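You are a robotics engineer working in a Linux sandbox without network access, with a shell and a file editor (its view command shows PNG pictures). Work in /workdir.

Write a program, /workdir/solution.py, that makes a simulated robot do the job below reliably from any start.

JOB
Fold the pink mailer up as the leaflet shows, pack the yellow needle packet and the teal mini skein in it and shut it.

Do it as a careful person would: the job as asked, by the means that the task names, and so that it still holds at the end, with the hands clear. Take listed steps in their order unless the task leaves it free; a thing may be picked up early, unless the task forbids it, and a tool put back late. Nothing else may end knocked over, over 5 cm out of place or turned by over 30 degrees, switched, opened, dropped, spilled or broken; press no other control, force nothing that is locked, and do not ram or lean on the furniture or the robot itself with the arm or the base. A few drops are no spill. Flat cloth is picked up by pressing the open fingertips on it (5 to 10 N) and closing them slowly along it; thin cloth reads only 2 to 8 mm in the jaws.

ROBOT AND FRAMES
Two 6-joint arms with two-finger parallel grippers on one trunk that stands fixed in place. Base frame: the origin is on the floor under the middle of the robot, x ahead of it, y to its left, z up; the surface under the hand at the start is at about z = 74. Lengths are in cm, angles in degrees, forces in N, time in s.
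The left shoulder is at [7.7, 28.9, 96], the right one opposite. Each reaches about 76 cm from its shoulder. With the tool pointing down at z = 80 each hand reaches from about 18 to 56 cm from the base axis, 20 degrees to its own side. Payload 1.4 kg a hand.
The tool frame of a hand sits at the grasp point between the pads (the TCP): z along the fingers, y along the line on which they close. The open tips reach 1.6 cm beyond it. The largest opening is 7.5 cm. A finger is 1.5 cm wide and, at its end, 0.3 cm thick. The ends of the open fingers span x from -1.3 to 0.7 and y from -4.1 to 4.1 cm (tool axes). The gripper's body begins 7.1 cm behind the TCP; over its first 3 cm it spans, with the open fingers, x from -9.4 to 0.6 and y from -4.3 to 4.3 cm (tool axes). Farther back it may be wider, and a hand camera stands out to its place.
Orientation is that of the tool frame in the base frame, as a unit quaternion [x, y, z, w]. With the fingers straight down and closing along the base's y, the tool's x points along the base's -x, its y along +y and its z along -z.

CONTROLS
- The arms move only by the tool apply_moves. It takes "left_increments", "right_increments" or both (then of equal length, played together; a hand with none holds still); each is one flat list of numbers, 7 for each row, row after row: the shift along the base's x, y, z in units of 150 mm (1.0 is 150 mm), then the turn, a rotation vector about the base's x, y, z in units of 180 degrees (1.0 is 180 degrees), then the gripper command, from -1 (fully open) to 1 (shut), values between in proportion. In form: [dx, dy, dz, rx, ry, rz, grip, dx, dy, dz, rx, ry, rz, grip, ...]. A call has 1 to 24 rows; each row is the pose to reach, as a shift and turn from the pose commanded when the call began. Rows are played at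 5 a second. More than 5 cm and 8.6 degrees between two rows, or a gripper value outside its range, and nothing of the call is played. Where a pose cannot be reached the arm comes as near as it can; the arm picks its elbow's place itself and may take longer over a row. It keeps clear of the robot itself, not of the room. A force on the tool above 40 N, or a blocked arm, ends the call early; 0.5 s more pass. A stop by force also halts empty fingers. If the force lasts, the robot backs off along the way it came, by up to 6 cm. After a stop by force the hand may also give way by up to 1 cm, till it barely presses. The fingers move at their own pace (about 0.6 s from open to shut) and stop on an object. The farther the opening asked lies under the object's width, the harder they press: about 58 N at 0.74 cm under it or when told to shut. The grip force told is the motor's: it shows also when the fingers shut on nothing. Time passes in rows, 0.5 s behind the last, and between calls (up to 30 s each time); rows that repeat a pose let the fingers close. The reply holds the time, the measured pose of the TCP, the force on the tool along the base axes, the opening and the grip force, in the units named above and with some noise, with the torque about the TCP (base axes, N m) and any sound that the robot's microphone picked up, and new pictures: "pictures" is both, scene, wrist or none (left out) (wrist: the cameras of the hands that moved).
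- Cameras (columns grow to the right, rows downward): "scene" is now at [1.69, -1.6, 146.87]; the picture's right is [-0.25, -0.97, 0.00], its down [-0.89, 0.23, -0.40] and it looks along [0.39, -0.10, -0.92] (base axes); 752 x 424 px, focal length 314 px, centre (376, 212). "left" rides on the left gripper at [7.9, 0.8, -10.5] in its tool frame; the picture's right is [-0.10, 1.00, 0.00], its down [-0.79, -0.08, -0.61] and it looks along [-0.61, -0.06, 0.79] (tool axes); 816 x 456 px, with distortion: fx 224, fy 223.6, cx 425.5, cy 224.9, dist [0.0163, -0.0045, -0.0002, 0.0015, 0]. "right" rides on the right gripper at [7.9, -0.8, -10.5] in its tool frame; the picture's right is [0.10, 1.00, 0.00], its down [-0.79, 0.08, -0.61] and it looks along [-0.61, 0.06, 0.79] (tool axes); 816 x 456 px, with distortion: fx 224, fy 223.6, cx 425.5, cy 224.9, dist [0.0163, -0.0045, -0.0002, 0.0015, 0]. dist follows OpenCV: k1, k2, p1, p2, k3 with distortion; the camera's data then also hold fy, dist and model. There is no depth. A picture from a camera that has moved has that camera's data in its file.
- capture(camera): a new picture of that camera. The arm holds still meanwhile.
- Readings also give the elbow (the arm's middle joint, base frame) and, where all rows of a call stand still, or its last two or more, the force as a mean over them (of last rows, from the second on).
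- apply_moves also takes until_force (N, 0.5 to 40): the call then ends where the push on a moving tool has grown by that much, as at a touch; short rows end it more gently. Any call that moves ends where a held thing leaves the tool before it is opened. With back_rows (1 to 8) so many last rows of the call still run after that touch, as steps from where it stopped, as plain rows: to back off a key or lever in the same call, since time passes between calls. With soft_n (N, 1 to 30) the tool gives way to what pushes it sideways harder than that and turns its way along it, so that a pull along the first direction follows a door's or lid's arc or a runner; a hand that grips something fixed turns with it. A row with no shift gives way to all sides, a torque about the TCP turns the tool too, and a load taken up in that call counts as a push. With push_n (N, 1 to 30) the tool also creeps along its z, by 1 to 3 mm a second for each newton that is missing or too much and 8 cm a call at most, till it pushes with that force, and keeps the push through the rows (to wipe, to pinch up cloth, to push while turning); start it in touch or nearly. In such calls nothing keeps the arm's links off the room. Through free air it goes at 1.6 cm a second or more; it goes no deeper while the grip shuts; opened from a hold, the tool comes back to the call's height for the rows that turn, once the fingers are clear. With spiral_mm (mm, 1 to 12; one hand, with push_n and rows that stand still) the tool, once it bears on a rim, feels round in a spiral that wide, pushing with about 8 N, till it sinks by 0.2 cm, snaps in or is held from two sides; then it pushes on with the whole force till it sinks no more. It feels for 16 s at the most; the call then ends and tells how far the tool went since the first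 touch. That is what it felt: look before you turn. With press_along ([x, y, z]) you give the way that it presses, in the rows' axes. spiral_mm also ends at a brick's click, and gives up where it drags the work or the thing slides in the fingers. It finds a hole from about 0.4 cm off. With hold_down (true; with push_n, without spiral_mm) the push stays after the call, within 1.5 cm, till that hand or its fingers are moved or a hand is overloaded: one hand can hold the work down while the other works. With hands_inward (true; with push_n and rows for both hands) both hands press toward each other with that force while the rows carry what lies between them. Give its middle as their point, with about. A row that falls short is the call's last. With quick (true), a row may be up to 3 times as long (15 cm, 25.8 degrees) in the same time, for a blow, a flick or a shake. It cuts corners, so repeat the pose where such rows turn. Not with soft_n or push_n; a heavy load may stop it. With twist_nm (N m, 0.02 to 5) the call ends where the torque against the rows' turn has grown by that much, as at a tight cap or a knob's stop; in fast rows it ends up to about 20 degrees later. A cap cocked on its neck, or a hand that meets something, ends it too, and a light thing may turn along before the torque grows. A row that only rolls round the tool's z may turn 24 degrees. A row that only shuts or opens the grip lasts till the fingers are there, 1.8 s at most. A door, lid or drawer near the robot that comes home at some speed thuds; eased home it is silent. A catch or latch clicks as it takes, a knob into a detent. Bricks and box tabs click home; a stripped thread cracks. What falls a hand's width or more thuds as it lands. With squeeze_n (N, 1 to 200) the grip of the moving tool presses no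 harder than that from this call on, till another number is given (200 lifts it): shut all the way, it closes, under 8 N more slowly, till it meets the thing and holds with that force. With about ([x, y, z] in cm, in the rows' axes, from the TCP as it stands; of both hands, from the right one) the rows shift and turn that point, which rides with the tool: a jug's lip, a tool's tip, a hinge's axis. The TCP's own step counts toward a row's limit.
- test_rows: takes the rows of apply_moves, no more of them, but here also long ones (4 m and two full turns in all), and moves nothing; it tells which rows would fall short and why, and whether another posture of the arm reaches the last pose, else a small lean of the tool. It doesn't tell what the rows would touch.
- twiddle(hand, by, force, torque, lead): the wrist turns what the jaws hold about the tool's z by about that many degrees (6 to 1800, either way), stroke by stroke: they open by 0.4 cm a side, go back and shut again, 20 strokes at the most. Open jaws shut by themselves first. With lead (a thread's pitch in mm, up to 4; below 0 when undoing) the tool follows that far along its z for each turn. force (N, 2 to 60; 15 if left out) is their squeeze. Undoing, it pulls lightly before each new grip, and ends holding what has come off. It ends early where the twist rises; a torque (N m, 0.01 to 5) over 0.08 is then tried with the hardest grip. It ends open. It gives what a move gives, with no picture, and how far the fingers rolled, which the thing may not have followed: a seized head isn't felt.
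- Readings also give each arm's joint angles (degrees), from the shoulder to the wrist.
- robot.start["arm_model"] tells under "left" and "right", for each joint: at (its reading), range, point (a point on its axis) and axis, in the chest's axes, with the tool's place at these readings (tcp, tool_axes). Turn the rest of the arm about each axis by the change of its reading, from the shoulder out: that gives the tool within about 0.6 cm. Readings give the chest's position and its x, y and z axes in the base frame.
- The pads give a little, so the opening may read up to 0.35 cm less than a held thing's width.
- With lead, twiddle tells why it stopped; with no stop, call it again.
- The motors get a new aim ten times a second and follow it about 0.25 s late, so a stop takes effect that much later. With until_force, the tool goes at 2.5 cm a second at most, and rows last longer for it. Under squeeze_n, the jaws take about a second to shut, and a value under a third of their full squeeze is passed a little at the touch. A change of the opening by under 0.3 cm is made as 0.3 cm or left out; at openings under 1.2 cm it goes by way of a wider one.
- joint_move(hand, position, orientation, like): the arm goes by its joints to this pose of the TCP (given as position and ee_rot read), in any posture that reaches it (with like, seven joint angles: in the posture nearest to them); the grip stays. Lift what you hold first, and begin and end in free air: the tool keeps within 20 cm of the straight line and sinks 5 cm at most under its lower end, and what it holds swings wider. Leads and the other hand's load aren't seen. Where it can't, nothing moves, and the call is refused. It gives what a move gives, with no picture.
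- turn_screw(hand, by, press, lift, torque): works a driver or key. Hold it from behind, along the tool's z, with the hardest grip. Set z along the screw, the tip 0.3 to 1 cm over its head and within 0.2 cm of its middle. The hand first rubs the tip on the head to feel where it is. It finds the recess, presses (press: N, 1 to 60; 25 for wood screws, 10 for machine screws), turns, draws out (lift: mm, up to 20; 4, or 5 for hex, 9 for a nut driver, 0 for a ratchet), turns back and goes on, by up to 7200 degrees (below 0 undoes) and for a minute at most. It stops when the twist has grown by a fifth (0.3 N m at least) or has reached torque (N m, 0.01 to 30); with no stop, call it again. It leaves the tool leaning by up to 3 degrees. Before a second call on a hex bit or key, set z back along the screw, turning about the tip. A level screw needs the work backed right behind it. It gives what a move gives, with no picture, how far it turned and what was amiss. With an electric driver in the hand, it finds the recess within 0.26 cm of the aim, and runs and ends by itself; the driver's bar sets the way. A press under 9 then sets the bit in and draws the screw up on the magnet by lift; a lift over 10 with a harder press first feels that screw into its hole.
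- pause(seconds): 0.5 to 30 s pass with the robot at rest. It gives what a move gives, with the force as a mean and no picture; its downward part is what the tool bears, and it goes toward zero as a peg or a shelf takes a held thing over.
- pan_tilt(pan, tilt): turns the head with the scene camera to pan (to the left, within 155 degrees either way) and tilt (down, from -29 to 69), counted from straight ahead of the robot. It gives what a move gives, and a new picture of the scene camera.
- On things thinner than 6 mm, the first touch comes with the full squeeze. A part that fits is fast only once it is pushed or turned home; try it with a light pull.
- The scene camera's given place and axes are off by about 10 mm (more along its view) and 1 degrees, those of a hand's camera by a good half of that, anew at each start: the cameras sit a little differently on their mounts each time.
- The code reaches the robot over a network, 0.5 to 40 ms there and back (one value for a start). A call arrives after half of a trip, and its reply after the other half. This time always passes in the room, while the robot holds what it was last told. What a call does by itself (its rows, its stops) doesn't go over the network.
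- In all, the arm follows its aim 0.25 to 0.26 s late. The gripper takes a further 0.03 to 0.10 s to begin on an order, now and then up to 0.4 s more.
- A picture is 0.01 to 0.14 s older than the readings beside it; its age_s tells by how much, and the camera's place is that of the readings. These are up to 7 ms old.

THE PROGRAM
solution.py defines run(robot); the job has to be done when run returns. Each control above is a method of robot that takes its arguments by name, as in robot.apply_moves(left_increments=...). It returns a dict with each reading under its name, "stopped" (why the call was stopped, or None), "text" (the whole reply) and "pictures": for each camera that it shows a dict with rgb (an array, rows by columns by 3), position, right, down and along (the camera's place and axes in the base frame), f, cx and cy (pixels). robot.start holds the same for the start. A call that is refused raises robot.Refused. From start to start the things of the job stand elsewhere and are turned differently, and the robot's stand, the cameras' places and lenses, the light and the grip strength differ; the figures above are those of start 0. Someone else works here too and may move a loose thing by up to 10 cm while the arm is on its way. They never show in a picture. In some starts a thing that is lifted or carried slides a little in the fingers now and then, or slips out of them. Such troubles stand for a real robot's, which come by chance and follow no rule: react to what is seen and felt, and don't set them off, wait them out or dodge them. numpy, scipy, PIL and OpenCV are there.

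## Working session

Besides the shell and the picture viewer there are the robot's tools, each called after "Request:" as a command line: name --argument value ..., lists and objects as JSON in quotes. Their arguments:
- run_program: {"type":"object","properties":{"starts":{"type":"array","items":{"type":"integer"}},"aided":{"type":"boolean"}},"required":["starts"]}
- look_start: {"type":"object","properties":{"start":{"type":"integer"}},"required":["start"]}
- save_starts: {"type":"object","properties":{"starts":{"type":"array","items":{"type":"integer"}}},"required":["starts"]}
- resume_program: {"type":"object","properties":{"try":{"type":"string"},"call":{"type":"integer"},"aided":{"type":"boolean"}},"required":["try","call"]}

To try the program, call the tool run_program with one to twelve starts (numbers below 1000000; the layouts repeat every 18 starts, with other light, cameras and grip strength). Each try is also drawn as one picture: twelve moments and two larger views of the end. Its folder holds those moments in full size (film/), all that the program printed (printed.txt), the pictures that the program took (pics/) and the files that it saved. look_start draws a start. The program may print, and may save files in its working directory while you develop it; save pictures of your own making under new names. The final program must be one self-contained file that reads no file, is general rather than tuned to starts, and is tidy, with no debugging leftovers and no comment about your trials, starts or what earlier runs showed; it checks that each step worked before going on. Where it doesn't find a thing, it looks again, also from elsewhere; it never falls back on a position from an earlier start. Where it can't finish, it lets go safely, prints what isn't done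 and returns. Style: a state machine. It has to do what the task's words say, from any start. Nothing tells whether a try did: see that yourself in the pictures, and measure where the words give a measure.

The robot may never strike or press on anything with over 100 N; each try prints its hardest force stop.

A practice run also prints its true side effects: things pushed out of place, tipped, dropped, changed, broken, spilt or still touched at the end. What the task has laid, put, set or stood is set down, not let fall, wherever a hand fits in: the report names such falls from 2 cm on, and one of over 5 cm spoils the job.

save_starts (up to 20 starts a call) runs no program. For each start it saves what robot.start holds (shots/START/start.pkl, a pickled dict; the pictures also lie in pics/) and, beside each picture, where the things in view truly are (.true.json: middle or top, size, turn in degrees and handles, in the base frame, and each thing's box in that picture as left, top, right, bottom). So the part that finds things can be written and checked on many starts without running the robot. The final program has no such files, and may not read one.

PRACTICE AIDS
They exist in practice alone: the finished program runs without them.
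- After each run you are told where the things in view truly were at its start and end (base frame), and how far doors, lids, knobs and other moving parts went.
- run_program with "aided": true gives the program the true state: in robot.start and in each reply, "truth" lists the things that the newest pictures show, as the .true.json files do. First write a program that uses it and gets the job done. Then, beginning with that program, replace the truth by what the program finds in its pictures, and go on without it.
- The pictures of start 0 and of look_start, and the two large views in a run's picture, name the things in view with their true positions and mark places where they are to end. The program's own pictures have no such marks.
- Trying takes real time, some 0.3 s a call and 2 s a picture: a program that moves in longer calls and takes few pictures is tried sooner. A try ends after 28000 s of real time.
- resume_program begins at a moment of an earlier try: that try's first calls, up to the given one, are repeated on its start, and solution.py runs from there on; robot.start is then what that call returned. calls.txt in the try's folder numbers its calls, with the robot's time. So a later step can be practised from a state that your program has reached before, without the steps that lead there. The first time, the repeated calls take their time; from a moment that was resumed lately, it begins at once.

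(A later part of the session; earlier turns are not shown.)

```bash
cd /workdir && sed -n 1,420p job.py
```

```text
from lib3 import *

# ---------------------------------------------------------------- the job
# Points and attitudes are written for the right hand; Rig.on mirrors them for the left.

SQUARE = -90.
WALLS_X, TRAY_X = 44., 36.5
HINGE = np.array([0, 5.9, 6.455])
PALM = np.array([.4, 0, -7.])
MOST_TRIES = {'align': 9, 'lift_edge': 7, 'shut': 3}


def cos_sin(degrees):
    return np.cos(np.radians(degrees)), np.sin(np.radians(degrees))


def item_pose(place, tilt, height, width):
    """The hand's pose at an item that lies at this place; tilt is its orientation relative to the item."""
    R = turn(2, place[2]) @ tilt
    return Pose([place[0], place[1], TABLE + height] - R @ TIP, R, width)


def differ(first, second, distance, angle):
    """Whether two places of an item differ by more than this."""
    return np.hypot(*(first - second)[:2]) > distance or abs(wrap(2 * (first[2] - second[2]))) > 2 * angle


def side_wall_point(angles, distance):
    """u, v, z of a point on the inner side wall, this far from its crease, and the wall's direction there."""
    point, direction = np.array([9.33, 0, CARD / 2]), 0
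    for angle, length in zip(angles, (6.3, .7, distance)):
        direction += angle
        point = point + length * np.insert(cos_sin(direction), 1, 0)
    return point, direction


def plan_mask(polygons, margin):
    """What these polygons cover from above, with a margin in cm, on the grid PLAN_X, PLAN_Y."""
    mask = np.zeros(PLAN_X.shape, np.uint8)
    for polygon in polygons:
        cv2.fillPoly(mask, [np.round(2 * (polygon[:, 1::-1] - [PLAN_Y[0, 0], PLAN_X[0, 0]])).astype(np.int32)], 1)
    return cv2.dilate(mask, cv2.getStructuringElement(cv2.MORPH_ELLIPSE, (int(4 * margin) + 1,) * 2)) > 0


class Job(Rig):
    """State machine. Each state does one step; then the robot looks, and what it sees decides the next state."""

    def __init__(self, robot):
        super().__init__(robot)
        self.items, self.astray, self.locked, self.tries = {}, set(), set(), collections.Counter()
        self.outcomes, self.exits, self.clicks = [{}], {}, 0
        self.table, self.flat_x, self.near_edge, self.calibrated = None, None, None, False

    def call(self, control, **arguments):
        reply = super().call(control, **arguments)
        self.clicks += reply['text'].count('click')
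        return reply

    # ------------------------------------------------------------ state machine

    def run(self):
        state = self.next_state()
        while state and self.tries[state] < MOST_TRIES.get(state[0], 5):
            self.tries[state] += 1
            self.step(state)
            state = self.next_state()
        if state:
            undone = ['folding the mailer'] * (len(self.locked) < 2 or state[0].startswith('bend'))
            undone += [f'packing the {name}' for name in ITEMS if not self.is_packed(name)] + ['shutting the lid']
            print('Gave up at the step', *state, '- not done:', ', '.join(undone))
        else:
            print('Done: the mailer is folded, packed and shut.')

    def step(self, state):
        self.outcomes = [{}]
        if not self.attempt(getattr(self, state[0]), *state[1:]):
            self.back_off()
        self.withdraw()
        if self.calibrated:
            self.attempt(self.review)

    @staticmethod
    def attempt(action, *arguments, **named):
        """Does something that may go wrong; tells whether it ran through."""
        try:
            action(*arguments, **named)
        except (Trouble, ValueError, cv2.error) as trouble:
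            print(action.__name__, *arguments, 'was cut short:', trouble)
            return False
        return True

    def next_state(self):
        angle = self.belief.angle
        if self.table is None:
            return 'explore',
        if not self.calibrated:
            return 'calibrate',
        if self.tries['shut',] and angle('lid') > 64:
            return None if angle('lid') > 83 else ('press_lid',)
        for name in ITEMS:
            if name not in self.items:
                return 'search', name
            if not self.is_packed(name) and self.is_in_tray(name, self.items[name]):
                return 'lay_again', name
            if not self.is_packed(name) and self.is_in_the_way(name):
                return 'park', name
        if angle('back') < 20:
            return ('lift_back',) if self.stands_at(self.flat_x, 1.3, 3) else ('align',)
        if all(angle(panel) < 45 for panel in PANELS if 'ear' in panel):
            if angle('back') < 62 or angle('front') < 30 and not self.stands_at(WALLS_X, 3, 8):
                return 'set_back',
            if angle('front') < 62:
                return 'raise_front',
        if len(self.locked) < 2:
            if not self.stands_at(WALLS_X + 1, 4, 9):
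                return 'shift', WALLS_X
            sides = [side for side in ('right', 'left') if side not in self.locked]
            for side in sides:
                if min(angle(side + ' back ear'), angle(side + ' front ear')) < 60 and angle(side + ' outer') < 35:
                    return 'fold_ears', side
            if not self.tries['square_up',]:
                return 'square_up',
            flat = sum(angle(f'{sides[0]} {panel}') for panel in ('outer', 'top', 'inner')) < 7
            return 'lift_edge' if flat else 'roll_side', sides[0]
        if angle('lid') > 8:
            return 'reopen',
        if angle('flap') < 52:
            return 'bend_flap',
        for side in ('right', 'left'):
            if angle(side + ' wing') < 87:
                return 'bend_wing', side
        if not self.stands_at(TRAY_X, 2, 6):
            return 'shift', TRAY_X
        for name in ITEMS:
            if not self.is_packed(name):
                return 'pack', name
        return 'shut',

    def stands_at(self, x, within, within_yaw):
        pose = self.belief.x[Belief.POSE]
        return abs(pose[0] - x) < within and abs(pose[1]) < 1.5 * within and abs(wrap(pose[5] - SQUARE)) < within_yaw

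    def foresee(self, *outcomes):
        """Notes how the step may leave the panels; it may also leave them as they are."""
        self.outcomes = [*outcomes, {panel: self.belief.angle(panel) for panel in outcomes[0]}]

    # ------------------------------------------------------------ looking

    def lookout(self, side):
        """A pose beside the mailer from which the hand's camera sees all of it."""
        x, y = self.belief.frame()[0][:2]
        R = turn(2, SQUARE) @ attitude(10, 20, 10)
        R = R if side == 'right' else R * np.outer([1, -1, 1], [1, -1, 1])
        tip = [np.clip(x, 34, 47) - 5, np.clip(y, -10, 10) + 19 * SIGN[side], TABLE + 14]
        return Pose(tip - R @ TIP, R, 7.5)

    def move_aside(self):
        self.move(squeeze=200, **{side: Pose([28, 40 * s, 102], DOWN, 7.5) for side, s in SIGN.items()})

    def back_off(self):
        """Eases off, loosens the grip and draws back each hand that has no way out of its own."""
        for side, arm in self.arms.items():
            if side not in self.exits:
                now = self.pose(side).moved(width=min(7.5, self.reading[side + '_grip_width'] + 1.5))
                self.attempt(self.move, step=1.5, squeeze=200, **{side: [now, now.moved([0, 0, 3] - 5 * now.R[:, 2])]})

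    def withdraw(self):
        """Takes the working hand away from the mailer, then the one that holds it."""
        for side in sorted(SIGN, key=lambda side: side in self.exits):
            for path in self.exits.pop(side, []) + [self.lookout(side)]:
                self.attempt(self.move, step=1.5 if isinstance(path, list) else 3, squeeze=200, **{side: path})
        for side in SIGN:
            self.attempt(self.get_in_step, side)

    def review(self):
        """Finds out where the mailer and the items are and how the panels stand."""
        belief = self.belief
        views = [self.view(camera) for camera in ('scene', 'left', 'right')]
        belief.unsettle(1.5)
        belief.choose(views, self.outcomes)
        if belief.misfit(views[0]) > .12:
            belief.locate(views[0])
            belief.choose(views, self.outcomes)
        for name in () if self.tries['shut',] else ITEMS:
            self.look_for(name, views)

    def look_for(self, name, views):
        """Notes where the item is, if that fits the views better than what was known. It may lean in the tray."""
        sights = [self.belief.sight(view) for view in views]
        to_beat = max(item_support(name, self.items[name], sights) + 6, 0) if name in self.items else 0
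        for pitch in (0, 50) if name in self.astray else (0,):
            place = find_item(name, sights, pitch)
            if place is not None and (not pitch or place[3] > 15 and self.is_in_tray(name, place)):
                support = item_support(name, place, sights)
                if support > to_beat:
                    self.items[name], to_beat = place, support + 3

    def glance(self, camera):
        """Looks again just before a touch."""
        belief, view = self.belief, self.view(camera)
        start, before = None, belief.frame()[0]
        belief.loosen(.2, .5)
        if belief.misfit(view) > .06:
            self.wait(1.5)
            view = self.view(camera)
        if belief.misfit(view) > .06:
            belief.loosen(1, 2)
            start = belief.aim_cameras([view])
        x, cov, _ = belief.fit([view], (8, 5, 3, 3), start)
        if belief.misfit(view, x) > .12 or np.linalg.norm(belief.frame(x)[0] - before) > 2:
            raise Trouble('the mailer is no longer where it was')
        belief.x, belief.cov = x, cov

    def explore(self):
        """Finds the blank, and how much of the table is free."""
        self.move_aside()
        pan, tilt = ((0, 60), (0, 50), (20, 60), (-20, 60), (0, 68))[self.tries['explore',] - 1]
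        self.call('pan_tilt', pan=pan, tilt=tilt)
        view = self.view('scene')
        self.belief = Belief()
        self.belief.locate(view)
        self.belief.fit_silhouette([view], {})
        self.belief.update([view], (12, 8, 5, 3, 3))
        if self.belief.misfit(view) > .12:
            raise Trouble('the blank is not in view')
        seen = view.plan(np.any(list(view.colours.values()), 0), *self.belief.camera(view)) > .5
        seen = cv2.morphologyEx(seen.astype('u1'), cv2.MORPH_CLOSE, np.ones((5, 5), 'u1'))
        seen = cv2.morphologyEx(seen, cv2.MORPH_OPEN, np.ones((9, 9), 'u1'))
        outline = max(cv2.findContours(seen, cv2.RETR_EXTERNAL, cv2.CHAIN_APPROX_SIMPLE)[0], key=cv2.contourArea)
        self.table = cv2.fillPoly(np.zeros_like(seen), [cv2.convexHull(outline)], 1) > 0
        ahead, strip = PLAN_X[:, 0], abs(PLAN_Y[0]) < 13
        self.near_edge = ahead[self.table[:, strip].all(1).argmax()]
        far = np.append(ahead[(ahead > 56) & (seen[:, strip].mean(1) < .85)], 90)[0]
        self.flat_x = float(np.clip(max(min(far - 32, 32.5), self.near_edge + 5), 30.5, 34))

    def calibrate(self):
        """Looks at the flat blank from many sides to learn how far hands and cameras are from their readings."""
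        x, y = self.belief.frame()[0][:2]
        middle = np.array([np.clip(x, 37, 42), np.clip(y, -6, 6), TABLE])
        for side, s in SIGN.items():
            views = []
            for u, v, z, yaw, inward, ahead in ((10, -3, 13, 20, 0, 0), (9, 1, 8, 80, 15, 0), (6, 3, 7, 40, 35, 10),
                                                (6, 0, 8, -10, 30, 0), (9, 0, 7, 0, -10, 20), (12, 3, 18, 90, 40, -5)):
                R = turn(2, SQUARE) @ attitude(yaw, inward, ahead) * np.outer([1, -s, 1], [1, -s, 1])
                self.move(**{side: Pose(middle + [v, s * u, z] - R @ TIP, R, 7.5)})
                views.append(self.view(side))
            self.move(**{side: self.lookout(side)})
            if not self.belief.calibrate(views):
                self.belief, self.table = Belief(), None
                raise Trouble(f'the views of the {side} hand do not fit together')
        self.calibrated = True

    # ------------------------------------------------------------ the items

    def in_mailer_frame(self, name, place):
        """The item's middle, and the direction of its length toward the front."""
        (origin, frame), (middle, R) = self.belief.frame(), item_frame(name, place)
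        length = R[:, 0] @ frame
        return (middle - origin) @ frame, length * (-1 if length[1] > 0 else 1)

    def is_in_tray(self, name, place):
        return len(self.locked) == 2 and np.all(abs(self.in_mailer_frame(name, place)[0][:2]) < (9, 6))

    def is_packed(self, name):
        """Whether the item was laid in the tray, or lies flat in it where the hand cannot take it again."""
        if self.tries['shut',] or name not in self.items:
            return self.tries['shut',] > 0
        across, _, up = self.in_mailer_frame(name, self.items[name])[1]
        settled = abs(up) < .25 and (abs(across) > .65 or self.tries['lay_again', name] >= 2)
        return self.is_in_tray(name, self.items[name]) and (name not in self.astray or settled)

    def work_area(self):
        """Where the mailer and the hands will pass, on the grid PLAN_X, PLAN_Y."""
        if len(self.locked) == 2:
            return (abs(PLAN_Y) < 15) & (abs(PLAN_X - TRAY_X) < 12)
        area = (abs(PLAN_Y) < 28) | (abs(PLAN_Y) < 35) & (PLAN_X > 42)
        if self.belief.angle('back') < 20:
            now, trial = self.belief.x[Belief.POSE], self.belief.x.copy()
            for part in np.linspace(0, 1, 13):
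                trial[Belief.POSE] = now + part * ([self.flat_x, 0, *now[2:5], SQUARE] - now)
                area |= plan_mask(self.belief.polygons(trial), 1.5)
        return area

    def is_in_the_way(self, name):
        if self.choose_grasp(name) is None:
            return True
        return np.any(self.work_area() & plan_mask(item_faces(name, self.items[name]), 0))

    def reaches(self, side, pose):
        """Whether the arm gets to this pose with room to spare and clear of the robot's stand."""
        q = self.joints_for(side, pose)
        return joint_margin(q) > 4 and q[2] > 28 and clears_stand(side, q)

    def meets_mailer(self, pose):
        """Whether a hand in this pose is too near to a raised panel."""
        origin, frame = self.belief.frame()
        rim = rim_points(np.zeros(3), self.belief.x[Belief.ANGLES])[1]
        x, y, z = ((origin + rim[rim[:, 2] > 1] @ frame.T - pose.p) @ pose.R).T
        beside = (x > np.maximum(1.3 * z - 3.5, -10.5)) & (x < np.where(z < -9, 11.5, 1.5))
        return np.any(beside & (abs(y) < 6) & (z < 2.5))

    def choose_grasp(self, name, spot=None):
        """The hand, flip and tilt that suit best to carry the item to a spot, else to the tray; None if none does."""
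        place, options = self.items[name], []
        side = 'left' if place[1] > 0 else 'right'
        ways = itertools.product((0, 180), (15, 0, 32, -15, 45, -32), (0, 10, -10, 20, -20, 30, -30))
        for flip, lean, sway in ways if spot else ((0, 32, 0), (180, 32, 0)):
            tilt = turn(2, flip) @ turn(0, sway) @ turn(1, -lean) @ DOWN
            low, high = item_pose(place, tilt, .8, 6.5), item_pose(place, tilt, 7, 6.5)
            goal = item_pose((*(spot or (TRAY_X - 1, 18 * SIGN[side])), -flip), tilt, .8, 6.5)
            path = [high] + [low.toward(goal, part) for part in np.linspace(0, 1, 9)]
            if all(self.reaches(side, pose) for pose in path) and not any(map(self.meets_mailer, (low, high))):
                options.append((abs(lean - 15) + 5 * abs(sway) + abs(wrap(place[2] + flip)) / 4, flip, tilt))
        return (side, *min(options, key=lambda option: option[0])[1:]) if options else None

    def take(self, name, grasp):
        """Grips the item where it lies and lifts it a little; tells where that was."""
        if grasp is None:
            raise Trouble(f'no hand gets at the {name}')
        side, _, tilt = grasp
        place = self.items.pop(name)
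        self.move(**{side: item_pose(place, tilt, 7, 6.5)})
        view = self.view(side)
        found = find_item(name, [self.belief.sight(view)])
        if found is not None:
            self.items[name] = found.copy()
            found[2] = place[2] + wrap(2 * (found[2] - place[2])) / 2
        if found is None or differ(found, place, 3, 20):
            raise Trouble(f'the {name} is no longer where it was')
        self.move(step=1.5, **{side: [item_pose(found, tilt, height, 6.5) for height in (4, .8)]})
        self.move(squeeze=18, **{side: item_pose(found, tilt, .8, 0)})
        del self.items[name]
        self.check_grip(side, name)
        self.move(step=1.5, carrying=True, **{side: item_pose(found, tilt, 2.3, 0)})
        return found

    def check_grip(self, side, name):
        if not 1.2 < self.reading[side + '_grip_width'] < 4.5:
            raise Trouble(f'the {name} is not in the jaws')

    def set_down(self, name, side, place, tilt):
        self.move(step=2, carrying=True, **{side: item_pose(place, tilt, 2.3, 0)})
        self.move(step=.7, carrying=True, **{side: item_pose(place, tilt, .8, 0)})
        self.move(squeeze=200, **{side: item_pose(place, tilt, .8, 6.5)})
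        self.move(**{side: item_pose(place, tilt, 8, 6.5)})
        self.items[name] = np.array(place, float)

    def search(self, name):
        """Looks for an item that is not in view, with the arms out of the way and then from the hands."""
        attempt = self.tries['search', name] - 1
        self.move(**{side: Pose([(28, 20, 36)[attempt % 3], (40, 48, 24)[attempt % 3] * s, 102], DOWN, 7.5)
                     for side, s in SIGN.items()})
        self.look_for(name, [self.view(camera) for camera in ('scene', 'left', 'right')])
        if name in self.items:
            self.tries['search', name] = 0

    def park(self, name):
        """Sets the item down beside the work, where it is easy to take again."""
        s = 1 if self.items[name][1] > 0 else -1
        taken = ~self.table | self.work_area()
        for other in set(self.items) - {name}:
            taken |= plan_mask(item_faces(other, self.items[other]), 5)
        crowded = cv2.blur(taken.astype('f4'), (13, 23))
        cost = np.hypot(2 * (PLAN_X - 37), PLAN_Y - 38 * s) + 300 * crowded + 100 * (PLAN_X < 36)
        spot = PLAN_X.flat[cost.argmin()], PLAN_Y.flat[cost.argmin()]
        grasp = self.choose_grasp(name, spot)
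        if grasp is None and len(self.locked) == 2:
            self.hold_tray('right' if s > 0 else 'left', TRAY_X, -7 * s)
            return
        self.take(name, grasp)
        side, flip, tilt = grasp
        self.set_down(name, side, (*spot, -flip, 0), tilt)

    def pack(self, name):
        """Carries the item over the side wall and lays it on the tray's floor; if that fails, brings it back."""
        self.foresee_brushing()
        grasp = self.choose_grasp(name)
        place = self.take(name, grasp)
        side, _, tilt = grasp
        u = self.free_lane(name, side)

        def at(u, v, z):
            return self.on(side, (u, v, z), attitude(0, 0, 32), 0)

        self.astray.add(name)
        try:
            self.glance('scene')
            self.move(step=2, carrying=True, **{side: [at(18, 1, 2.3), at(17, 0, 6.5), at(14.5, -3.5, 8.7),
                                                       at(u, -3.5, 8.7), at(u, -.6, 8.2), at(u, .4, 7)]})
            self.move(step=1, carrying=True, **{side: at(u, .4, 1.1)})
            if self.miss(side)[2] > .8:
                raise Trouble(f'the {name} does not get down to the floor')
        except Trouble:
            if self.reading[side + '_grip_width'] > 1.2:
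                now = self.pose(side)
                now = now.moved((0, 0, max(0, TABLE + 10 - now.p[2])), 0)
                self.move(step=2, carrying=True, **{side: [now, item_pose(place, tilt, 8.5, 0)]})
                self.set_down(name, side, place, tilt)
            raise
        self.leave_in_tray(name, side, u)

    def foresee_brushing(self):
        self.foresee({panel: self.belief.angle(panel) - 6 for panel in ('left wing', 'right wing', 'flap')})

    def free_lane(self, name, side):
        """How far to this hand's side of the tray's middle the item is to lie, beside the other one."""
        others = [other for other in self.items if other != name and self.is_in_tray(other, self.items[other])]
        return 2.5 * SIGN[side] * np.sign(self.in_mailer_frame(others[0], self.items[others[0]])[0][0]) if others else 2.5

    def leave_in_tray(self, name, side, u):
        opening = self.reading[side + '_grip_width'] + 1.4
        self.move(squeeze=200, **{side: self.arms[side].aim.moved(width=opening)})
        self.astray.discard(name)
        self.move(**{side: [self.on(side, point, attitude(0, 0, 32), opening)
                            for point in ((u, -1, 6), (u, -3.5, 10), (14, -3.5, 12))]})

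    def lay_again(self, name):
        """Takes an item that has slipped into the tray, and lays it on the floor; one that leans swings down flat."""
        self.foresee_brushing()
        middle, length = self.in_mailer_frame(name, self.items[name])
```

```bash
cd /workdir && sed -n 420,927p job.py
```

```text
        middle, length = self.in_mailer_frame(name, self.items[name])
        side = 'right' if middle[0] > 0 else 'left'
        middle, length = (vector * [-SIGN[side], 1, 1] for vector in (middle, length))
        lane, reach, opening = self.free_lane(name, side), 2.5 * length[2], ITEMS[name][1] + 2
        u, v, z = np.clip(middle + reach * length, [0, -4.5, 1.1], [7.7 - opening / 2, 3, 7])
        yaw = np.clip(np.degrees(np.arctan2(length[0], -length[1])), -20, 20) * (reach < .5)

        def at(point, yaw=0., width=0., out=0):
            R = turn(2, yaw) @ attitude(0, np.interp(point[0], (2.5, 5), (0, -20)), 24 if reach > .5 else 32)
            return self.on(side, point - out * R[:, 2], R, width)

        self.move(**{side: [self.on(side, (way, -3.5, 10), attitude(0, 0, 32), opening) for way in (14, 2.5)]})
        self.move(step=1, **{side: [at((u, v, z), yaw, opening, 6 - z / 2), at((u, v, z), yaw, opening)]})
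        if self.reading[side + '_force'][2] > 12:
            raise Trouble(f'the fingers do not get round the {name}')
        self.move(squeeze=18, **{side: at((u, v, z), yaw)})
        del self.items[name]
        self.check_grip(side, name)
        v, z = min(v + .4, 0), max(z + 1.2, 4.5)
        self.move(step=.7, **{side: [at((u, v, z), yaw), at((lane, v, z)), at((lane, .4 - reach, 1.2))]})
        self.check_grip(side, name)
        self.leave_in_tray(name, side, lane)

    # ------------------------------------------------------------ holding and moving the mailer

    def align(self):
        """One stroke that drags the flat blank toward its working place, under two fingertips."""
        now = self.belief.x[Belief.POSE][[0, 1, 5]]
        way = np.array([self.flat_x, 0, SQUARE]) - now
        way *= min(1, 38 / max(abs(way[2]), 1))
        spots = np.array([(u, v, 0) for u in np.arange(-20, 21, 2.5) for v in np.arange(-10, 28, 2.5)])
        room = cv2.erode(PANEL_MASKS.any(0).astype('u1'), np.ones((31, 31), 'u1'))
        spots = spots[room[(10 * spots[:, 1] + 150).astype(int), (10 * spots[:, 0] + 250).astype(int)] > 0]
        tracks = np.array([spots @ turn(2, yaw).T + [x, y, TABLE + CARD] for x, y, yaw in
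                           now + np.outer(np.linspace(0, 1, 7), way)])
        x, y = tracks[..., 0], tracks[..., 1]
        strain = np.maximum(max(29, self.near_edge + 2) - x, x - 45).max(0).clip(0)
        apart = (y[:, :, None] - y[:, None, :]).min(0)
        worth = -abs(apart - 26) - 4 * (strain[:, None] + strain) - .3 * abs(y[3][:, None] + y[3])
        chosen = dict(zip(SIGN, np.unravel_index(worth.argmax(), worth.shape)))

        def press(side, k, height=0., force=(0, 0, 0)):
            point = tracks[k, chosen[side]]
            R = turn(1, -np.interp(point[0], (36, 52), (0, 28))) @ turn(0, -10 * SIGN[side]) @ DOWN
            return Pose(point + [0, 0, height] - R @ TIP, R, 0, force)

        def pull(side, k):
            return 6 * (.5 * unit(tracks[k, chosen[side]] - tracks[k - 1, chosen[side]]) - [0, 0, 1])

        self.move(**{side: [press(side, 0, 8), press(side, 0, 3)] for side in SIGN})
        self.glance('right')
        self.move(step=.7, **{side: [press(side, 0, .2), press(side, 0, 0, (0, 0, -6))] for side in SIGN})
        self.move(step=1, **{side: [press(side, k, 0, pull(side, k)) for k in range(1, 7)] for side in SIGN})
        self.move(step=1, **{side: press(side, 6, 0, pull(side, 6) - 3 * self.miss(side) * [1, 1, 0]) for side in SIGN})
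        self.belief.place(*now + way, 1, 3)
        self.move(step=1, **{side: [press(side, 6, .3), press(side, 6, 5)] for side in SIGN})

    def bear_down(self, side, pose, force):
        """Presses on what lies at about this pose, and goes up or down until the force read is the one wanted."""
        height = 0.
        for _ in range(3):
            self.move(step=.17, **{side: pose.moved((0, 0, height), force=(0, 0, -force))})
            excess = self.reading[side + '_force'][2] - force
            if abs(excess) < 3:
                break
            height += np.clip(excess / 30, -.3, .3)
        return self.arms[side].aim.p[2] - pose.p[2]

    def hold_base(self, side, u, v, R=attitude(90, 35, 8), enter=-1):
        """Pins the base to the table with the shut fingers; they come down where the wrist misses the flap."""
        def at(u, v, z):
            return self.on(side, (u, v, z), R, 0)

        self.move(**{side: [at(u + 5, enter, 11), at(u, enter, 3.5), at(u, v, 2)]})
        self.exits[side] = [[at(u, v, .8), at(u, v, 2), at(u, v - 1, 5)], at(u + 5, -1, 11)]
        self.move(step=.3, **{side: at(u, v, .7)})
        self.bear_down(side, at(u, v, .45), 16)

    def hold_tray(self, side, x, y=0):
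        """Grips the front wall, slides the tray to this place and presses it down."""
        def at(width, z=3.2, force=0):
            return self.on(side, (2.6, -5.9, z), attitude(90, 42, 0), width, (0, 0, -force))

        self.move(**{side: at(4, 10)})
        self.glance(side)
        self.move(step=1.5, **{side: at(4)})
        self.move(squeeze=200, **{side: at(0)})
        if y or not self.stands_at(x, 1, 3):
            self.belief.place(x, y, SQUARE, .4, 1.5)
            self.move(step=1.5, **{side: at(0)})
        self.exits[side] = [[at(0), at(4)], at(4, 10)]
        self.move(**{side: at(0, force=10)})

    def hold_side_wall(self, side):
        """Pins the tray to the table with the fingertips in the corner between a side wall's top and the wing."""
        def at(u, z):
            return self.on(side, (u, -3.5, z), attitude(0, 32, 10), 0)

        self.move(**{side: [at(16, 13), at(11, 9)]})
        self.glance(side)
        self.exits[side] = [[at(8.4, 7), at(11, 9)], at(16, 13)]
        self.move(step=.4, **{side: [at(8.3, 7.4), at(8.3, 6.2)]})
        self.bear_down(side, at(8.3, 6.5), 18)
        if self.reading[side + '_force'][2] < 10 or self.miss(side)[2] < -1.5:
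            raise Trouble('the fingertips are not on the side wall')

    def shift(self, x):
        self.hold_tray('left', x)

    def feel_table(self, side, pose, tip=TIP):
        """The height at which this fingertip just clears the table."""
        self.move(step=.6, **{side: [pose, pose.moved(force=(0, 0, -4))]})
        now = self.pose(side)
        return (now.p + now.R @ (tip * [1, -SIGN[side], 1]))[2] - TABLE + .2

    def load_on_other_finger(self, side):
        """How much of the downward push goes through the finger that is not meant to bear it."""
        R, tip = self.pose(side).R, self.arms[side].aim.tip
        moment = 100 * np.array(self.reading[side + '_wrist_torque']) - np.cross(R @ tip, self.reading[side + '_force'])
        lever = np.cross(R[:, 1] * -2 * tip[1], [0, 0, 1])
        return moment @ lever / (lever @ lever)

    def pinch_up(self, side, crease, away, length, R, finger, top, squeeze=14, press=24, behind=.7):
        """Lifts a flat panel's edge: one finger pins the card behind the crease, the other closes on the edge."""
        away = np.array([*away, 0.])
        anchor, axis = np.array([*crease, .4]) - behind * away, np.cross(away, [0, 0, 1])

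        def at(angle, width=None, force=0, height=0):
            edge = length * np.array(cos_sin(angle)) + [behind, -CARD]
            tilted = spin(axis * np.degrees(np.arctan2(edge[1], edge[0]))) @ R
            tip = fingertip(finger, width or np.linalg.norm(edge) - .15)
            return self.on(side, anchor + [0, 0, height], tilted, width or 3, (0, 0, -force), tip)

        self.move(**{side: [at(0, 7.5, height=8), at(0, 7.5, height=2.3)]})
        self.glance(side)
        self.move(step=.5, **{side: at(.5, 7.5, height=.3)})
        for start in np.arange(.5, 5):
            anchor[2] += self.bear_down(side, at(start, 7.5), press)
            if self.load_on_other_finger(side) < 4:
                break
        self.move(step=.5, squeeze=squeeze, **{side: at(start, force=press)})
        self.move(step=.4, **{side: [at(angle, force=press + 2) for angle in np.linspace(start, top, 7)[1:]]})
        self.wait(12)
        pose = self.arms[side].aim
        self.move(squeeze=200, **{side: pose.moved((0, 0, .2), 7.5)})
        self.move(**{side: pose.moved((0, 0, 4), 7.5)})

    # ------------------------------------------------------------ back and front wall

    def lift_back(self):
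        """Slides a finger under the lid's right wing and swings lid and back wall up by it."""
        self.foresee({'back': 45, 'lid': 1, 'right wing': 13}, {'back': 0, 'lid': 0, 'right wing': 10})
        lower, R = fingertip(-1, 7.5), turn(2, -12) @ attitude(0, 66)

        def flat(u, z):
            return self.on('right', (u, 18.7, z), R, 7.5, tip=lower)

        def swung(angle, u, force=2.3):
            c, s = cos_sin(angle)
            return self.on('right', (u, 5.9 + 13 * c, 13 * s), turn(0, angle / 2) @ R, 7.5,
                           (0, -force * s, force * c), lower)

        if self.belief.angle('right wing') < 8 or self.tries['lift_back',] > 2:
            self.pinch_up('right', (8.2, 19), (1, 0), 5.48, attitude(0, 0, 28), 1, 35, behind=.9)
        self.move(right=flat(17, 4))
        self.hold_base('left', 2, 0, attitude(75, 26, 20))
        floor = self.feel_table('right', flat(15.5, .6), lower)
        self.move(step=.7, right=[flat(15, floor), flat(11.2, floor)])
        self.move(step=1.5, right=[swung(4, 10, 1.5), swung(10, 8.5)] + [swung(angle, 8) for angle in range(27, 96, 17)])
        self.wait(5)
        self.move(step=1.5, right=[swung(80, 8, 0), swung(60, 8, 0), swung(42, 9, 0), swung(42, 18, 0)])

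    def set_back(self):
        """Takes the back wall by its ear, draws the blank away from the robot and overfolds the wall."""
        self.foresee({'back': 82, 'lid': 0, 'right back ear': 0}, {'back': 55, 'lid': 0, 'right back ear': 0})
        now = self.belief.angle('back')

        def at(angle, lean=None, width=0, out=0, force=0):
            R, (c, s) = attitude(-90, 30, (lean or angle) - 90), cos_sin(angle)
            return self.on('right', [12.2, 5.9 + 3.5 * c, .15 + 3.5 * s] - out * R[:, 2], R, width, (0, 0, -force))

        lean = max(now, 68)
        self.move(right=[self.on('right', (24, 6, 13), attitude(-10, 35, 5), 5), at(now, lean, 5, 8)])
        self.glance('right')
        self.move(step=1, right=at(now, lean, 5))
        self.move(squeeze=200, right=at(max(now, 55), lean))
        self.move(right=at(max(now, 72)))
        self.belief.place(WALLS_X, 0, SQUARE, 1, 3)
        self.move(step=1, right=at(85))
        self.move(step=1, right=[at(angle, force=2) for angle in (100, 120, 135, 144)])
        self.wait(20)
        self.move(step=1, right=[at(angle) for angle in (120, 100, 82)])
        self.move(right=[at(82, width=4), at(82, width=4, out=8), self.on('right', (24, 2, 13), attitude(-30, 25, 5))])

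    def raise_front(self):
        """Slides a finger under the front wall's edge and overfolds the wall."""
        self.foresee({'front': 84}, {'front': 45}, {'front': 9})
        now = self.belief.angle('front')

        def at(angle, force, gap=0):
            ahead, inward = np.interp(angle, (10, 50), (38, 45)), np.interp(angle, (20, 110), (8, 38))
            depth, width = np.interp(angle, (50, 100), (.7, 1.1)), np.interp(angle, (60, 130), (2.2, 1.3))
            (c, s), (along, up) = cos_sin(angle), cos_sin(max(angle, 90 - ahead))
            normal = np.array([0, up, along])
            point = [6, -5.9 - 6.26 * c + depth * along - gap, .15 + 6.26 * s - depth * up] - .3 * normal
            point[2] = max(point[2], floor)
            return self.on('right', point, attitude(90, inward, ahead), width, force * normal, fingertip(1, width))

        def holder(push):
            return pinned.moved(force=pinned.force - push * self.belief.frame()[1][:, 1])

        floor, start = .7, max(now, 9)
        if now < 14:
            self.move(right=self.on('right', (10, -8, 10), attitude(60, 20), 7.5))
            self.pinch_up('right', (6, -5.9), (0, -1), 6.26, attitude(90, 25), -1, 28, 19, 26, .75)
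        self.move(right=at(9, 0, 1).moved((0, 0, 3 + start / 10), 2.2))
        self.hold_base('left', -3, 2, attitude(90, 35, 2), enter=-4)
        pinned, floor = self.arms['left'].aim, self.feel_table('right', at(9, 0, 1), fingertip(1, 2.2))
        self.move(step=.7, right=at(9, 0, 1))
        self.move(step=.5, right=at(9, 3), left=holder(1))
        self.move(step=.8, right=[at(angle, 5.5) for angle in (13, 20, *range(30, 141, 10))], left=holder(2))
        self.wait(15)
        self.move(step=1, right=[at(angle, 0) for angle in range(140, 59, -20)], left=holder(0))
        self.move(right=self.arms['right'].aim.moved((-1, 0, 3)))

    # ------------------------------------------------------------ ears and side walls

    def fold_ears(self, side):
        """Pushes the two ears of one side round from behind, well past the right angle."""
        ears = {1: side + ' back ear', -1: side + ' front ear'}
        walls = {wall: min(self.belief.angle(wall), 76) for wall in ('front', 'back')}
        self.foresee(*({ears[1]: back, ears[-1]: front, **walls} for back, front in ((85, 85), (85, 0), (0, 85))))

        def at(end, angle, force=0, shift=(0, 0, 0)):
            c, s = cos_sin(angle)
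            ahead = np.interp(angle, (0, 140), (0, 25) if end > 0 else (22, -8))
            inward = np.interp(angle, (0, 60), (40, 30)) if end > 0 else 30
            radius = np.interp(angle, (-16, 30), (4.2, 3.5))
            point = np.add([9 + radius * c + .5 * s, end * (6.3 - radius * s + .5 * c), 2.3], shift)
            return self.on(side, point, attitude(-75, inward, ahead), 0, (-force * s, -force * c * end, 0))

        self.hold_base(OTHER[side], 2, .5)
        for end, ear in ears.items():
            if self.belief.angle(ear) > 60:
                continue
            if end > 0:
                self.move(**{side: [at(end, -26, shift=(8, -4, 7)), at(end, -26, shift=(5, 0, 1))]})
            else:
                self.move(**{side: at(end, -16, shift=(0, 0, 6))})
            self.move(step=1.5, **{side: at(end, -26 if end > 0 else -16)})
            self.move(step=.8, **{side: [at(end, angle, 2) for angle in (15, 30, 45, 60, 75, 90, 110, 125, 143)]})
            self.wait(10)
            self.move(step=1.2, **{side: [at(end, angle) for angle in (120, 100, 80, 55)]})
            self.move(**{side: at(end, 55, shift=(2, 0, 6))})

    def square_up(self):
        """Pulls back and front wall upright by two ears, so that the side walls will roll over the ears."""
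        self.foresee({'back': 84, 'front': 84})
        grips = {side: (end, np.clip(self.belief.angle(wall), 71, 84), self.belief.angle(f'{side} {wall} ear'))
                 for side, end, wall in (('left', 1, 'back'), ('right', -1, 'front'))}

        def at(side, width, upright, out=0, force=0):
            end, wall, ear = grips[side]
            tilt, ear = turn(0, 0 if upright else end * (wall - 90)), 90 if upright else ear
            R, (c, s) = tilt @ turn(2, end * (90 - ear)) @ attitude(0, 0, 42 if end > 0 else 20), cos_sin(ear)
            point = [0, end * 5.9, .15] + tilt @ [9 + 3.4 * c, -end * 3.4 * s, 3.2] - out * R[:, 2]
            return self.on(side, point, R, width, (0, 0, -force))

        self.move(**{side: at(side, 3.5, False, 7) for side in SIGN})
        self.move(step=1.2, **{side: at(side, 3.5, False) for side in SIGN})
        self.move(squeeze=200, **{side: at(side, 0, False) for side in SIGN})
        self.move(step=.5, **{side: at(side, 0, True, force=5) for side in SIGN})
        self.wait(5)
        self.move(**{side: [at(side, 3, True), at(side, 3, True, 7)] for side in SIGN})

    def lift_edge(self, side):
        """Bends the edge of the side panels up, so that a fingertip gets under it."""
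        self.foresee({side + ' inner': 13})
        self.pinch_up(side, (16.33, -2), (1, 0), 6.07, attitude(0, 0, 28), 1, 36, behind=.5)

    def roll_side(self, side):
        """Raises the side panels, rolls them over the ears and presses the tabs into their slots."""
        self.foresee(*(dict(zip((side + ' outer', side + ' top', side + ' inner'), angles))
                       for angles in ((90, 88, 92), (50, 38, 65), (25, 10, 20), (0, 0, 12))))
        if self.locked:
            self.hold_tray(OTHER[side], WALLS_X)
        else:
            self.hold_base(OTHER[side], 3, .5)
        if self.belief.angle(side + ' outer') < 35:
            self.scoop_side(side)
        else:
            self.push_side_upright(side)
        self.move(step=.5, **{side: self.on_inner_wall(side, (90, 95, 30), 2.8, 18, 32, 5.6, 5, 1.5)})
        self.wait(6)
        self.move(step=.6, **{side: [self.on_inner_wall(side, (90, 95, 48), 3.3, 6, 36, 4.4, 3, 1, .6),
                                     self.on_inner_wall(side, (90, 92, 58), 3.8, 0, 38, 3.7, 2, 0, 1.2)]})
        self.press_tabs(side)

    def on_inner_wall(self, side, angles, distance, inward, ahead, width, force, pull=0., v=-.5):
        """The pose in which the inner fingertip pushes the inner side wall round, this far from its crease."""
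        point, direction = side_wall_point(angles, distance)
        c, s = cos_sin(direction)
        return self.on(side, point + [.35 * s, v, -.35 * c], turn(1, inward) @ attitude(0, 0, ahead), width,
                       (pull * c - force * s, 0, pull * s + force * c), fingertip(1, width))

    def scoop_side(self, side):
        """Slides a fingertip under the side panels, swings them up and bends them over the ears."""
        def scoop(outer, bend, gap=0., force=0., depth=.9):
            point, direction = side_wall_point((outer, bend / 2, bend / 2), 6.07)
            c, s = cos_sin(max(direction, 51))
            point += [gap - depth * c + .45 * s, -.5, -depth * s - .45 * c]
            point[2] = max(point[2], floor)
            return self.on(side, point, attitude(0, 52), 0, (-force * s, 0, force * c))

        floor, roll = .8, functools.partial(self.on_inner_wall, side)
        self.move(**{side: scoop(0, 12, 1.2).moved((0, 0, 4), 0)})
        self.glance(side)
        floor = self.feel_table(side, scoop(0, 12, 1.2))
        self.move(step=.5, **{side: [scoop(0, 8, 1), scoop(0, 10, 0, 1), scoop(5, 22, 0, 1.5), scoop(15, 26, 0, 1.5)]})
        self.move(step=.8, **{side: [
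            scoop(25, 28, 0, 1.5, 1.1), roll((40, 14, 14), 4.6, 50, 10, 0, 1.5), roll((55, 8, 20), 3.8, 48, 20, 3.5, 2),
            roll((70, 8, 20), 2.9, 46, 25, 7.5, 2.5, -1), roll((88, 8, 20), 2, 45, 28, 7.5, 3, -1)]})
        self.move(step=.5, **{side: [
            roll((90, 25, 22), 2.1, 42, 30, 7.5, 5, 1), roll((90, 50, 22), 2.3, 36, 30, 7.5, 5.5, 1.5),
            roll((90, 75, 24), 2.5, 28, 30, 6.6, 5.5, 1.5)]})

    def push_side_upright(self, side):
        """Pushes a side wall that has sprung back upright with the outer finger, and closes the other on its top."""
        def at(outer, force=0, out=0):
            (c, s), R = cos_sin(outer), turn(1, 45) @ attitude(0, 0, 28)
            point = np.array([9.33 + 4.9 * c + .3 * s, -.5, .15 + 4.9 * s - .3 * c]) - out * R[:, 2]
            return self.on(side, point, R, 7.5, (-force * s, 0, force * c), fingertip(-1, 7.5))

        start = self.belief.angle(side + ' outer') - 15
        self.move(**{side: at(start, out=6)})
        self.glance(side)
        self.move(step=1, **{side: [at(start)] + [at(outer, 2) for outer in np.linspace(start, 90, 5)[1:]]})
        self.move(step=.5, **{side: self.on_inner_wall(side, (90, 75, 24), 2.5, 28, 30, 3.8, 5.5, 1.5)})

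    def press_tabs(self, side):
        """Swings the inner wall home with the jaws and presses on the wall's top with the palm, till both tabs click."""
        def palm(width, height=0.):
            pose = self.on(side, (min(9.65 - width / 2, 9), -3.3, 7.3 + height), attitude(0, 0, 48), tip=PALM)
            return pose.moved(width=width, force=push)

        def bear(width, wanted, squeeze):
            for _ in range(3):
                missing = [0, 0, -wanted] + np.array(self.reading[side + '_force'])
                push[:] += np.clip(.8 * missing, [-3, -3, -12], [3, 3, 6])
                self.move(step=.3, squeeze=squeeze, **{side: palm(width)})
                if self.reading[side + '_force'][2] > wanted - 3:
                    break

        push = np.zeros(3)
        self.move(step=1, squeeze=200, **{side: palm(3.7, .6)})
        self.move(step=.4, **{side: palm(0, .3)})
        self.wait(2)
        if self.reading[side + '_grip_width'] < .55:
            raise Trouble('the side wall is not between the jaws')
        self.move(step=.3, squeeze=7, **{side: palm(0)})
        bear(0, 27, 7)
        for width, squeeze in ((1.25, 200), (0, 200), (0, 7)) * 5 + ((1.5, 200),):
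            self.wait(3)
            if self.tabs_are_home(side):
                break
            bear(width, 33, squeeze)
        if self.tabs_are_home(side):
            bear(1.25, 28, 200)
            self.wait(8)
        push[:] = 0
        self.move(step=1, squeeze=200, **{side: [palm(1.5), palm(2.6, 1)]})
        self.move(**{side: palm(2.6, 7)})
        self.tabs_are_home(side)

    def tabs_are_home(self, side):
        """Whether two more clicks were heard; if so, notes that this side is locked and square."""
        if side not in self.locked and self.clicks >= 2:
            self.locked.add(side)
            self.outcomes, self.clicks = [{}], 0
            self.belief.expect('front', 89.5, .02)
            self.belief.expect('back', 88, 1)
            for panel in ('outer', 'top', 'inner', 'back ear', 'front ear'):
                self.belief.expect(f'{side} {panel}', 90, .02)
        return side in self.locked

    # ------------------------------------------------------------ the lid

    def lid_lean(self):
        return self.belief.angle('back') + self.belief.angle('lid') - 90

    def bend_flap(self):
        """Takes the tuck flap by its corner and creases it, leaning the lid back to make room for the hand."""
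        self.foresee({'flap': 62, 'lid': -10}, {'flap': 25, 'lid': -5})

        def at(lid, flap, width=0., out=0):
            tilt = turn(0, lid + flap)
            R = tilt @ attitude(90, 55, 0)
            return self.on('right', HINGE + turn(0, lid) @ [0, 0, 11.43] + tilt @ [5, 0, 1.6] - out * R[:, 2], R, width)

        self.hold_tray('left', TRAY_X)
        lid, flap = self.lid_lean(), self.belief.angle('flap')
        self.move(right=[self.on('right', (19, 2, 20), attitude(60, 35, 0), 3.5), at(lid, flap, 3.5, 6)])
        self.glance('right')
        self.move(step=1.5, right=at(lid, flap, 3.5))
        self.move(squeeze=200, right=at(lid, flap))
        self.move(step=1.5, right=[at(lid + part * (-35 - lid), flap + part * (115 - flap))
                                   for part in np.linspace(.1, 1, 10)])
        self.wait(3)
        self.move(step=1.5, right=[at(-15, 90), at(-5, 75), at(0, 62)])
        self.move(right=[at(0, 60, 3), at(0, 60, 3, 8), self.on('right', (19, 0, 20), attitude(60, 35, 0))])

    def bend_wing(self, side):
        """Pushes a wing round from behind, following the lid as it gives way, and pinches it nearly flat on the lid."""
        self.foresee({side + ' wing': 94, 'lid': -10}, {side + ' wing': 55, 'lid': -10})

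        def at(angle, force=0, out=0):
            give = np.interp(angle, (0, 25, 65, 95), (0, .9, 1, .55)) * most if force else 0
            tilt, (c, s) = turn(0, np.interp(angle, (95, 140), (self.lid_lean() - 1 + give, -18))), cos_sin(angle)
            point, R = np.array([8.2 + 4 * c + .3 * s, .3 * c - 4 * s, 4.4]), tilt @ attitude(90, 72, 0)
            width = np.interp(angle, (30, 75, 110, 140, 157), (1.3, 7, 6.8, 4, 1.8))
            push = force * np.array([-s, -max(c, 0), 0]) * (angle < 130)
            return self.on(side, HINGE + tilt @ point - out * R[:, 2], R, width, push, fingertip(1, width))

        most = np.interp(self.belief.angle(side + ' wing'), (3, 12, 45), (14, 6, 1))
        self.hold_tray(OTHER[side], TRAY_X)
        self.move(**{side: [self.on(side, (21, 6, 14), attitude(90, 55, 0), 3), at(-28, out=5)]})
        self.glance(side)
        self.move(step=1.5, **{side: at(-28)})
        self.move(step=.8, squeeze=200, **{side: [at(angle, 3) for angle in (*range(0, 151, 10), 157)]})
        self.wait(5 + 8 * self.tries['bend_wing', side])
        self.move(step=1.5, **{side: [at(angle) for angle in (140, 120, 100, 80)]})
        self.move(**{side: at(80, out=8)})

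    def shut(self):
        """Pinches flap and lid between two fingertips, swings the flap in behind the front wall, presses the lid home."""
        self.foresee({'lid': 91, 'flap': 88}, {'lid': 45, 'flap': 72}, {'lid': 15, 'flap': 70})

        def fork(lid, flap, width=None, force=3, height=0.):
            pitch = np.interp(lid, (-10, 5, 20, 40, 69), (-5, -14, -4, 13, 42))
            normal, crease = turn(0, lid)[:, 1], HINGE + turn(0, lid) @ [0, 0, 11.43]
            point = crease + turn(0, lid + flap) @ [0, CARD / 2, 4.3]
            width = width or ((crease - point) @ normal + CARD / 2) / (turn(0, pitch)[:, 1] @ normal)
            R = attitude(90, np.interp(lid, (0, 40), (52, 38)), pitch)
            return self.on('right', point + [0, 0, height], R, width, (0, 0, -force), TIP + [0, width / 2, 0])

        def follows(lid, flap):
            views = [self.view('left'), self.view('scene')]
            self.belief.choose(views, [{'lid': lid, 'flap': flap}, {'lid': lid / 2 + 10, 'flap': 68}])
            return self.belief.angle('flap') > 85 and self.belief.misfit(views[0]) < .12

        lid, flap = self.lid_lean(), self.belief.angle('flap')
        self.move(right=[self.on('right', (14, 2, 24), attitude(70, 45, 0), 7), fork(lid, flap, 7, 0, 2.5)])
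        self.glance('right')
        legs = [[(lid, flap, 7, 0), (lid + 7, flap + 7, 7, 1), (lid + 10, 80, 7, 2), (lid + 9, 98, 7)]]
        legs += [[(angle, min(98 + angle / 2, 120)) for angle in np.linspace(start, end, 4)]
                 for start, end in ((lid + 11, 40), (47, 69), (69, 73))]
        for leg in legs:
            self.move(step=.6, right=[fork(*stage) for stage in leg])
            if not follows(*leg[-1][:2]):
                break
            if self.lid_lean() > 62:
                return self.push_lid_home([self.on_lid(74, 26, 4.6, 4), self.on_lid(78, 12, 5, 5),
                                           self.on_lid(80, 6, 7.5, 5)])
        self.move(step=1, right=[self.on('right', (0, -1.3, z), attitude(90, 40, pitch), 7.5) for z, pitch in
                                 ((10, 25), (14, 5), (22, 0)) if TABLE + z > self.pose('right').p[2]])
        raise Trouble('flap and lid do not follow the fingers')

    def reopen(self):
        """Takes the flap of a lid that hangs half shut between the jaws, and bends the lid back."""
        self.foresee({'lid': 0, 'flap': 55}, {'lid': 25, 'flap': 50})
        start, flap = self.lid_lean(), self.belief.angle('flap')

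        def at(lid, width=None, out=0):
            R = turn(0, min(lid + flap, 50)) @ attitude(90, 50, 0)
            point = HINGE + turn(0, lid) @ [0, 0, 11.43] + turn(0, lid + flap) @ [4, 0, 2.6] - out * R[:, 2]
            return self.on('right', point, R, width or 5.4 * cos_sin(max(lid + flap - 50, 0))[1])

        self.hold_side_wall('left')
        self.move(right=[self.on('right', (19, 0, 20), attitude(60, 35, 0), 7.5), at(start, 7.5, 7)])
        self.glance('right')
        self.move(step=1.5, right=at(start, 7.5))
        self.move(step=.8, squeeze=200, right=[at(lid) for lid in np.linspace(start, -50, 12)])
        self.wait(15)
        self.move(step=1.5, right=[at(lid) for lid in (-35, -20, -8)])
        self.move(right=[at(-8, 5), at(-8, 5, 8), self.on('right', (19, 0, 20), attitude(60, 35, 0))])

    def press_lid(self):
        """Presses down a lid whose flap is already behind the front wall."""
        self.foresee({'lid': 91, 'flap': 88})
        above = self.on_lid(self.lid_lean(), 5, 7.5, 0)
        self.move(right=[self.on('right', (14, 0, 18), attitude(70, 30, 0), 7.5), above.moved((0, 0, 3))])
        self.glance('right')
        self.push_lid_home([above])

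    def on_lid(self, lid, ahead, width, force):
        """The pose in which the rear fingertip presses on the lid at this angle."""
        return self.on('right', HINGE + turn(0, lid) @ [0, CARD / 2, 7], attitude(90, 38, ahead), width,
                       (0, 0, -force), TIP - [0, width / 2, 0])

    def push_lid_home(self, lead_in):
        self.move(step=.6, right=lead_in + [self.on_lid(88, 5, 7.5, 5)])
        self.bear_down('right', self.on_lid(90, 5, 7.5, 0), 8 + 3 * self.tries['press_lid',])
        self.wait(12)
        self.move(step=1, right=self.on_lid(90, 5, 7.5, 0).moved((0, 0, 5)))


def run(robot):
    Job(robot).run()
```

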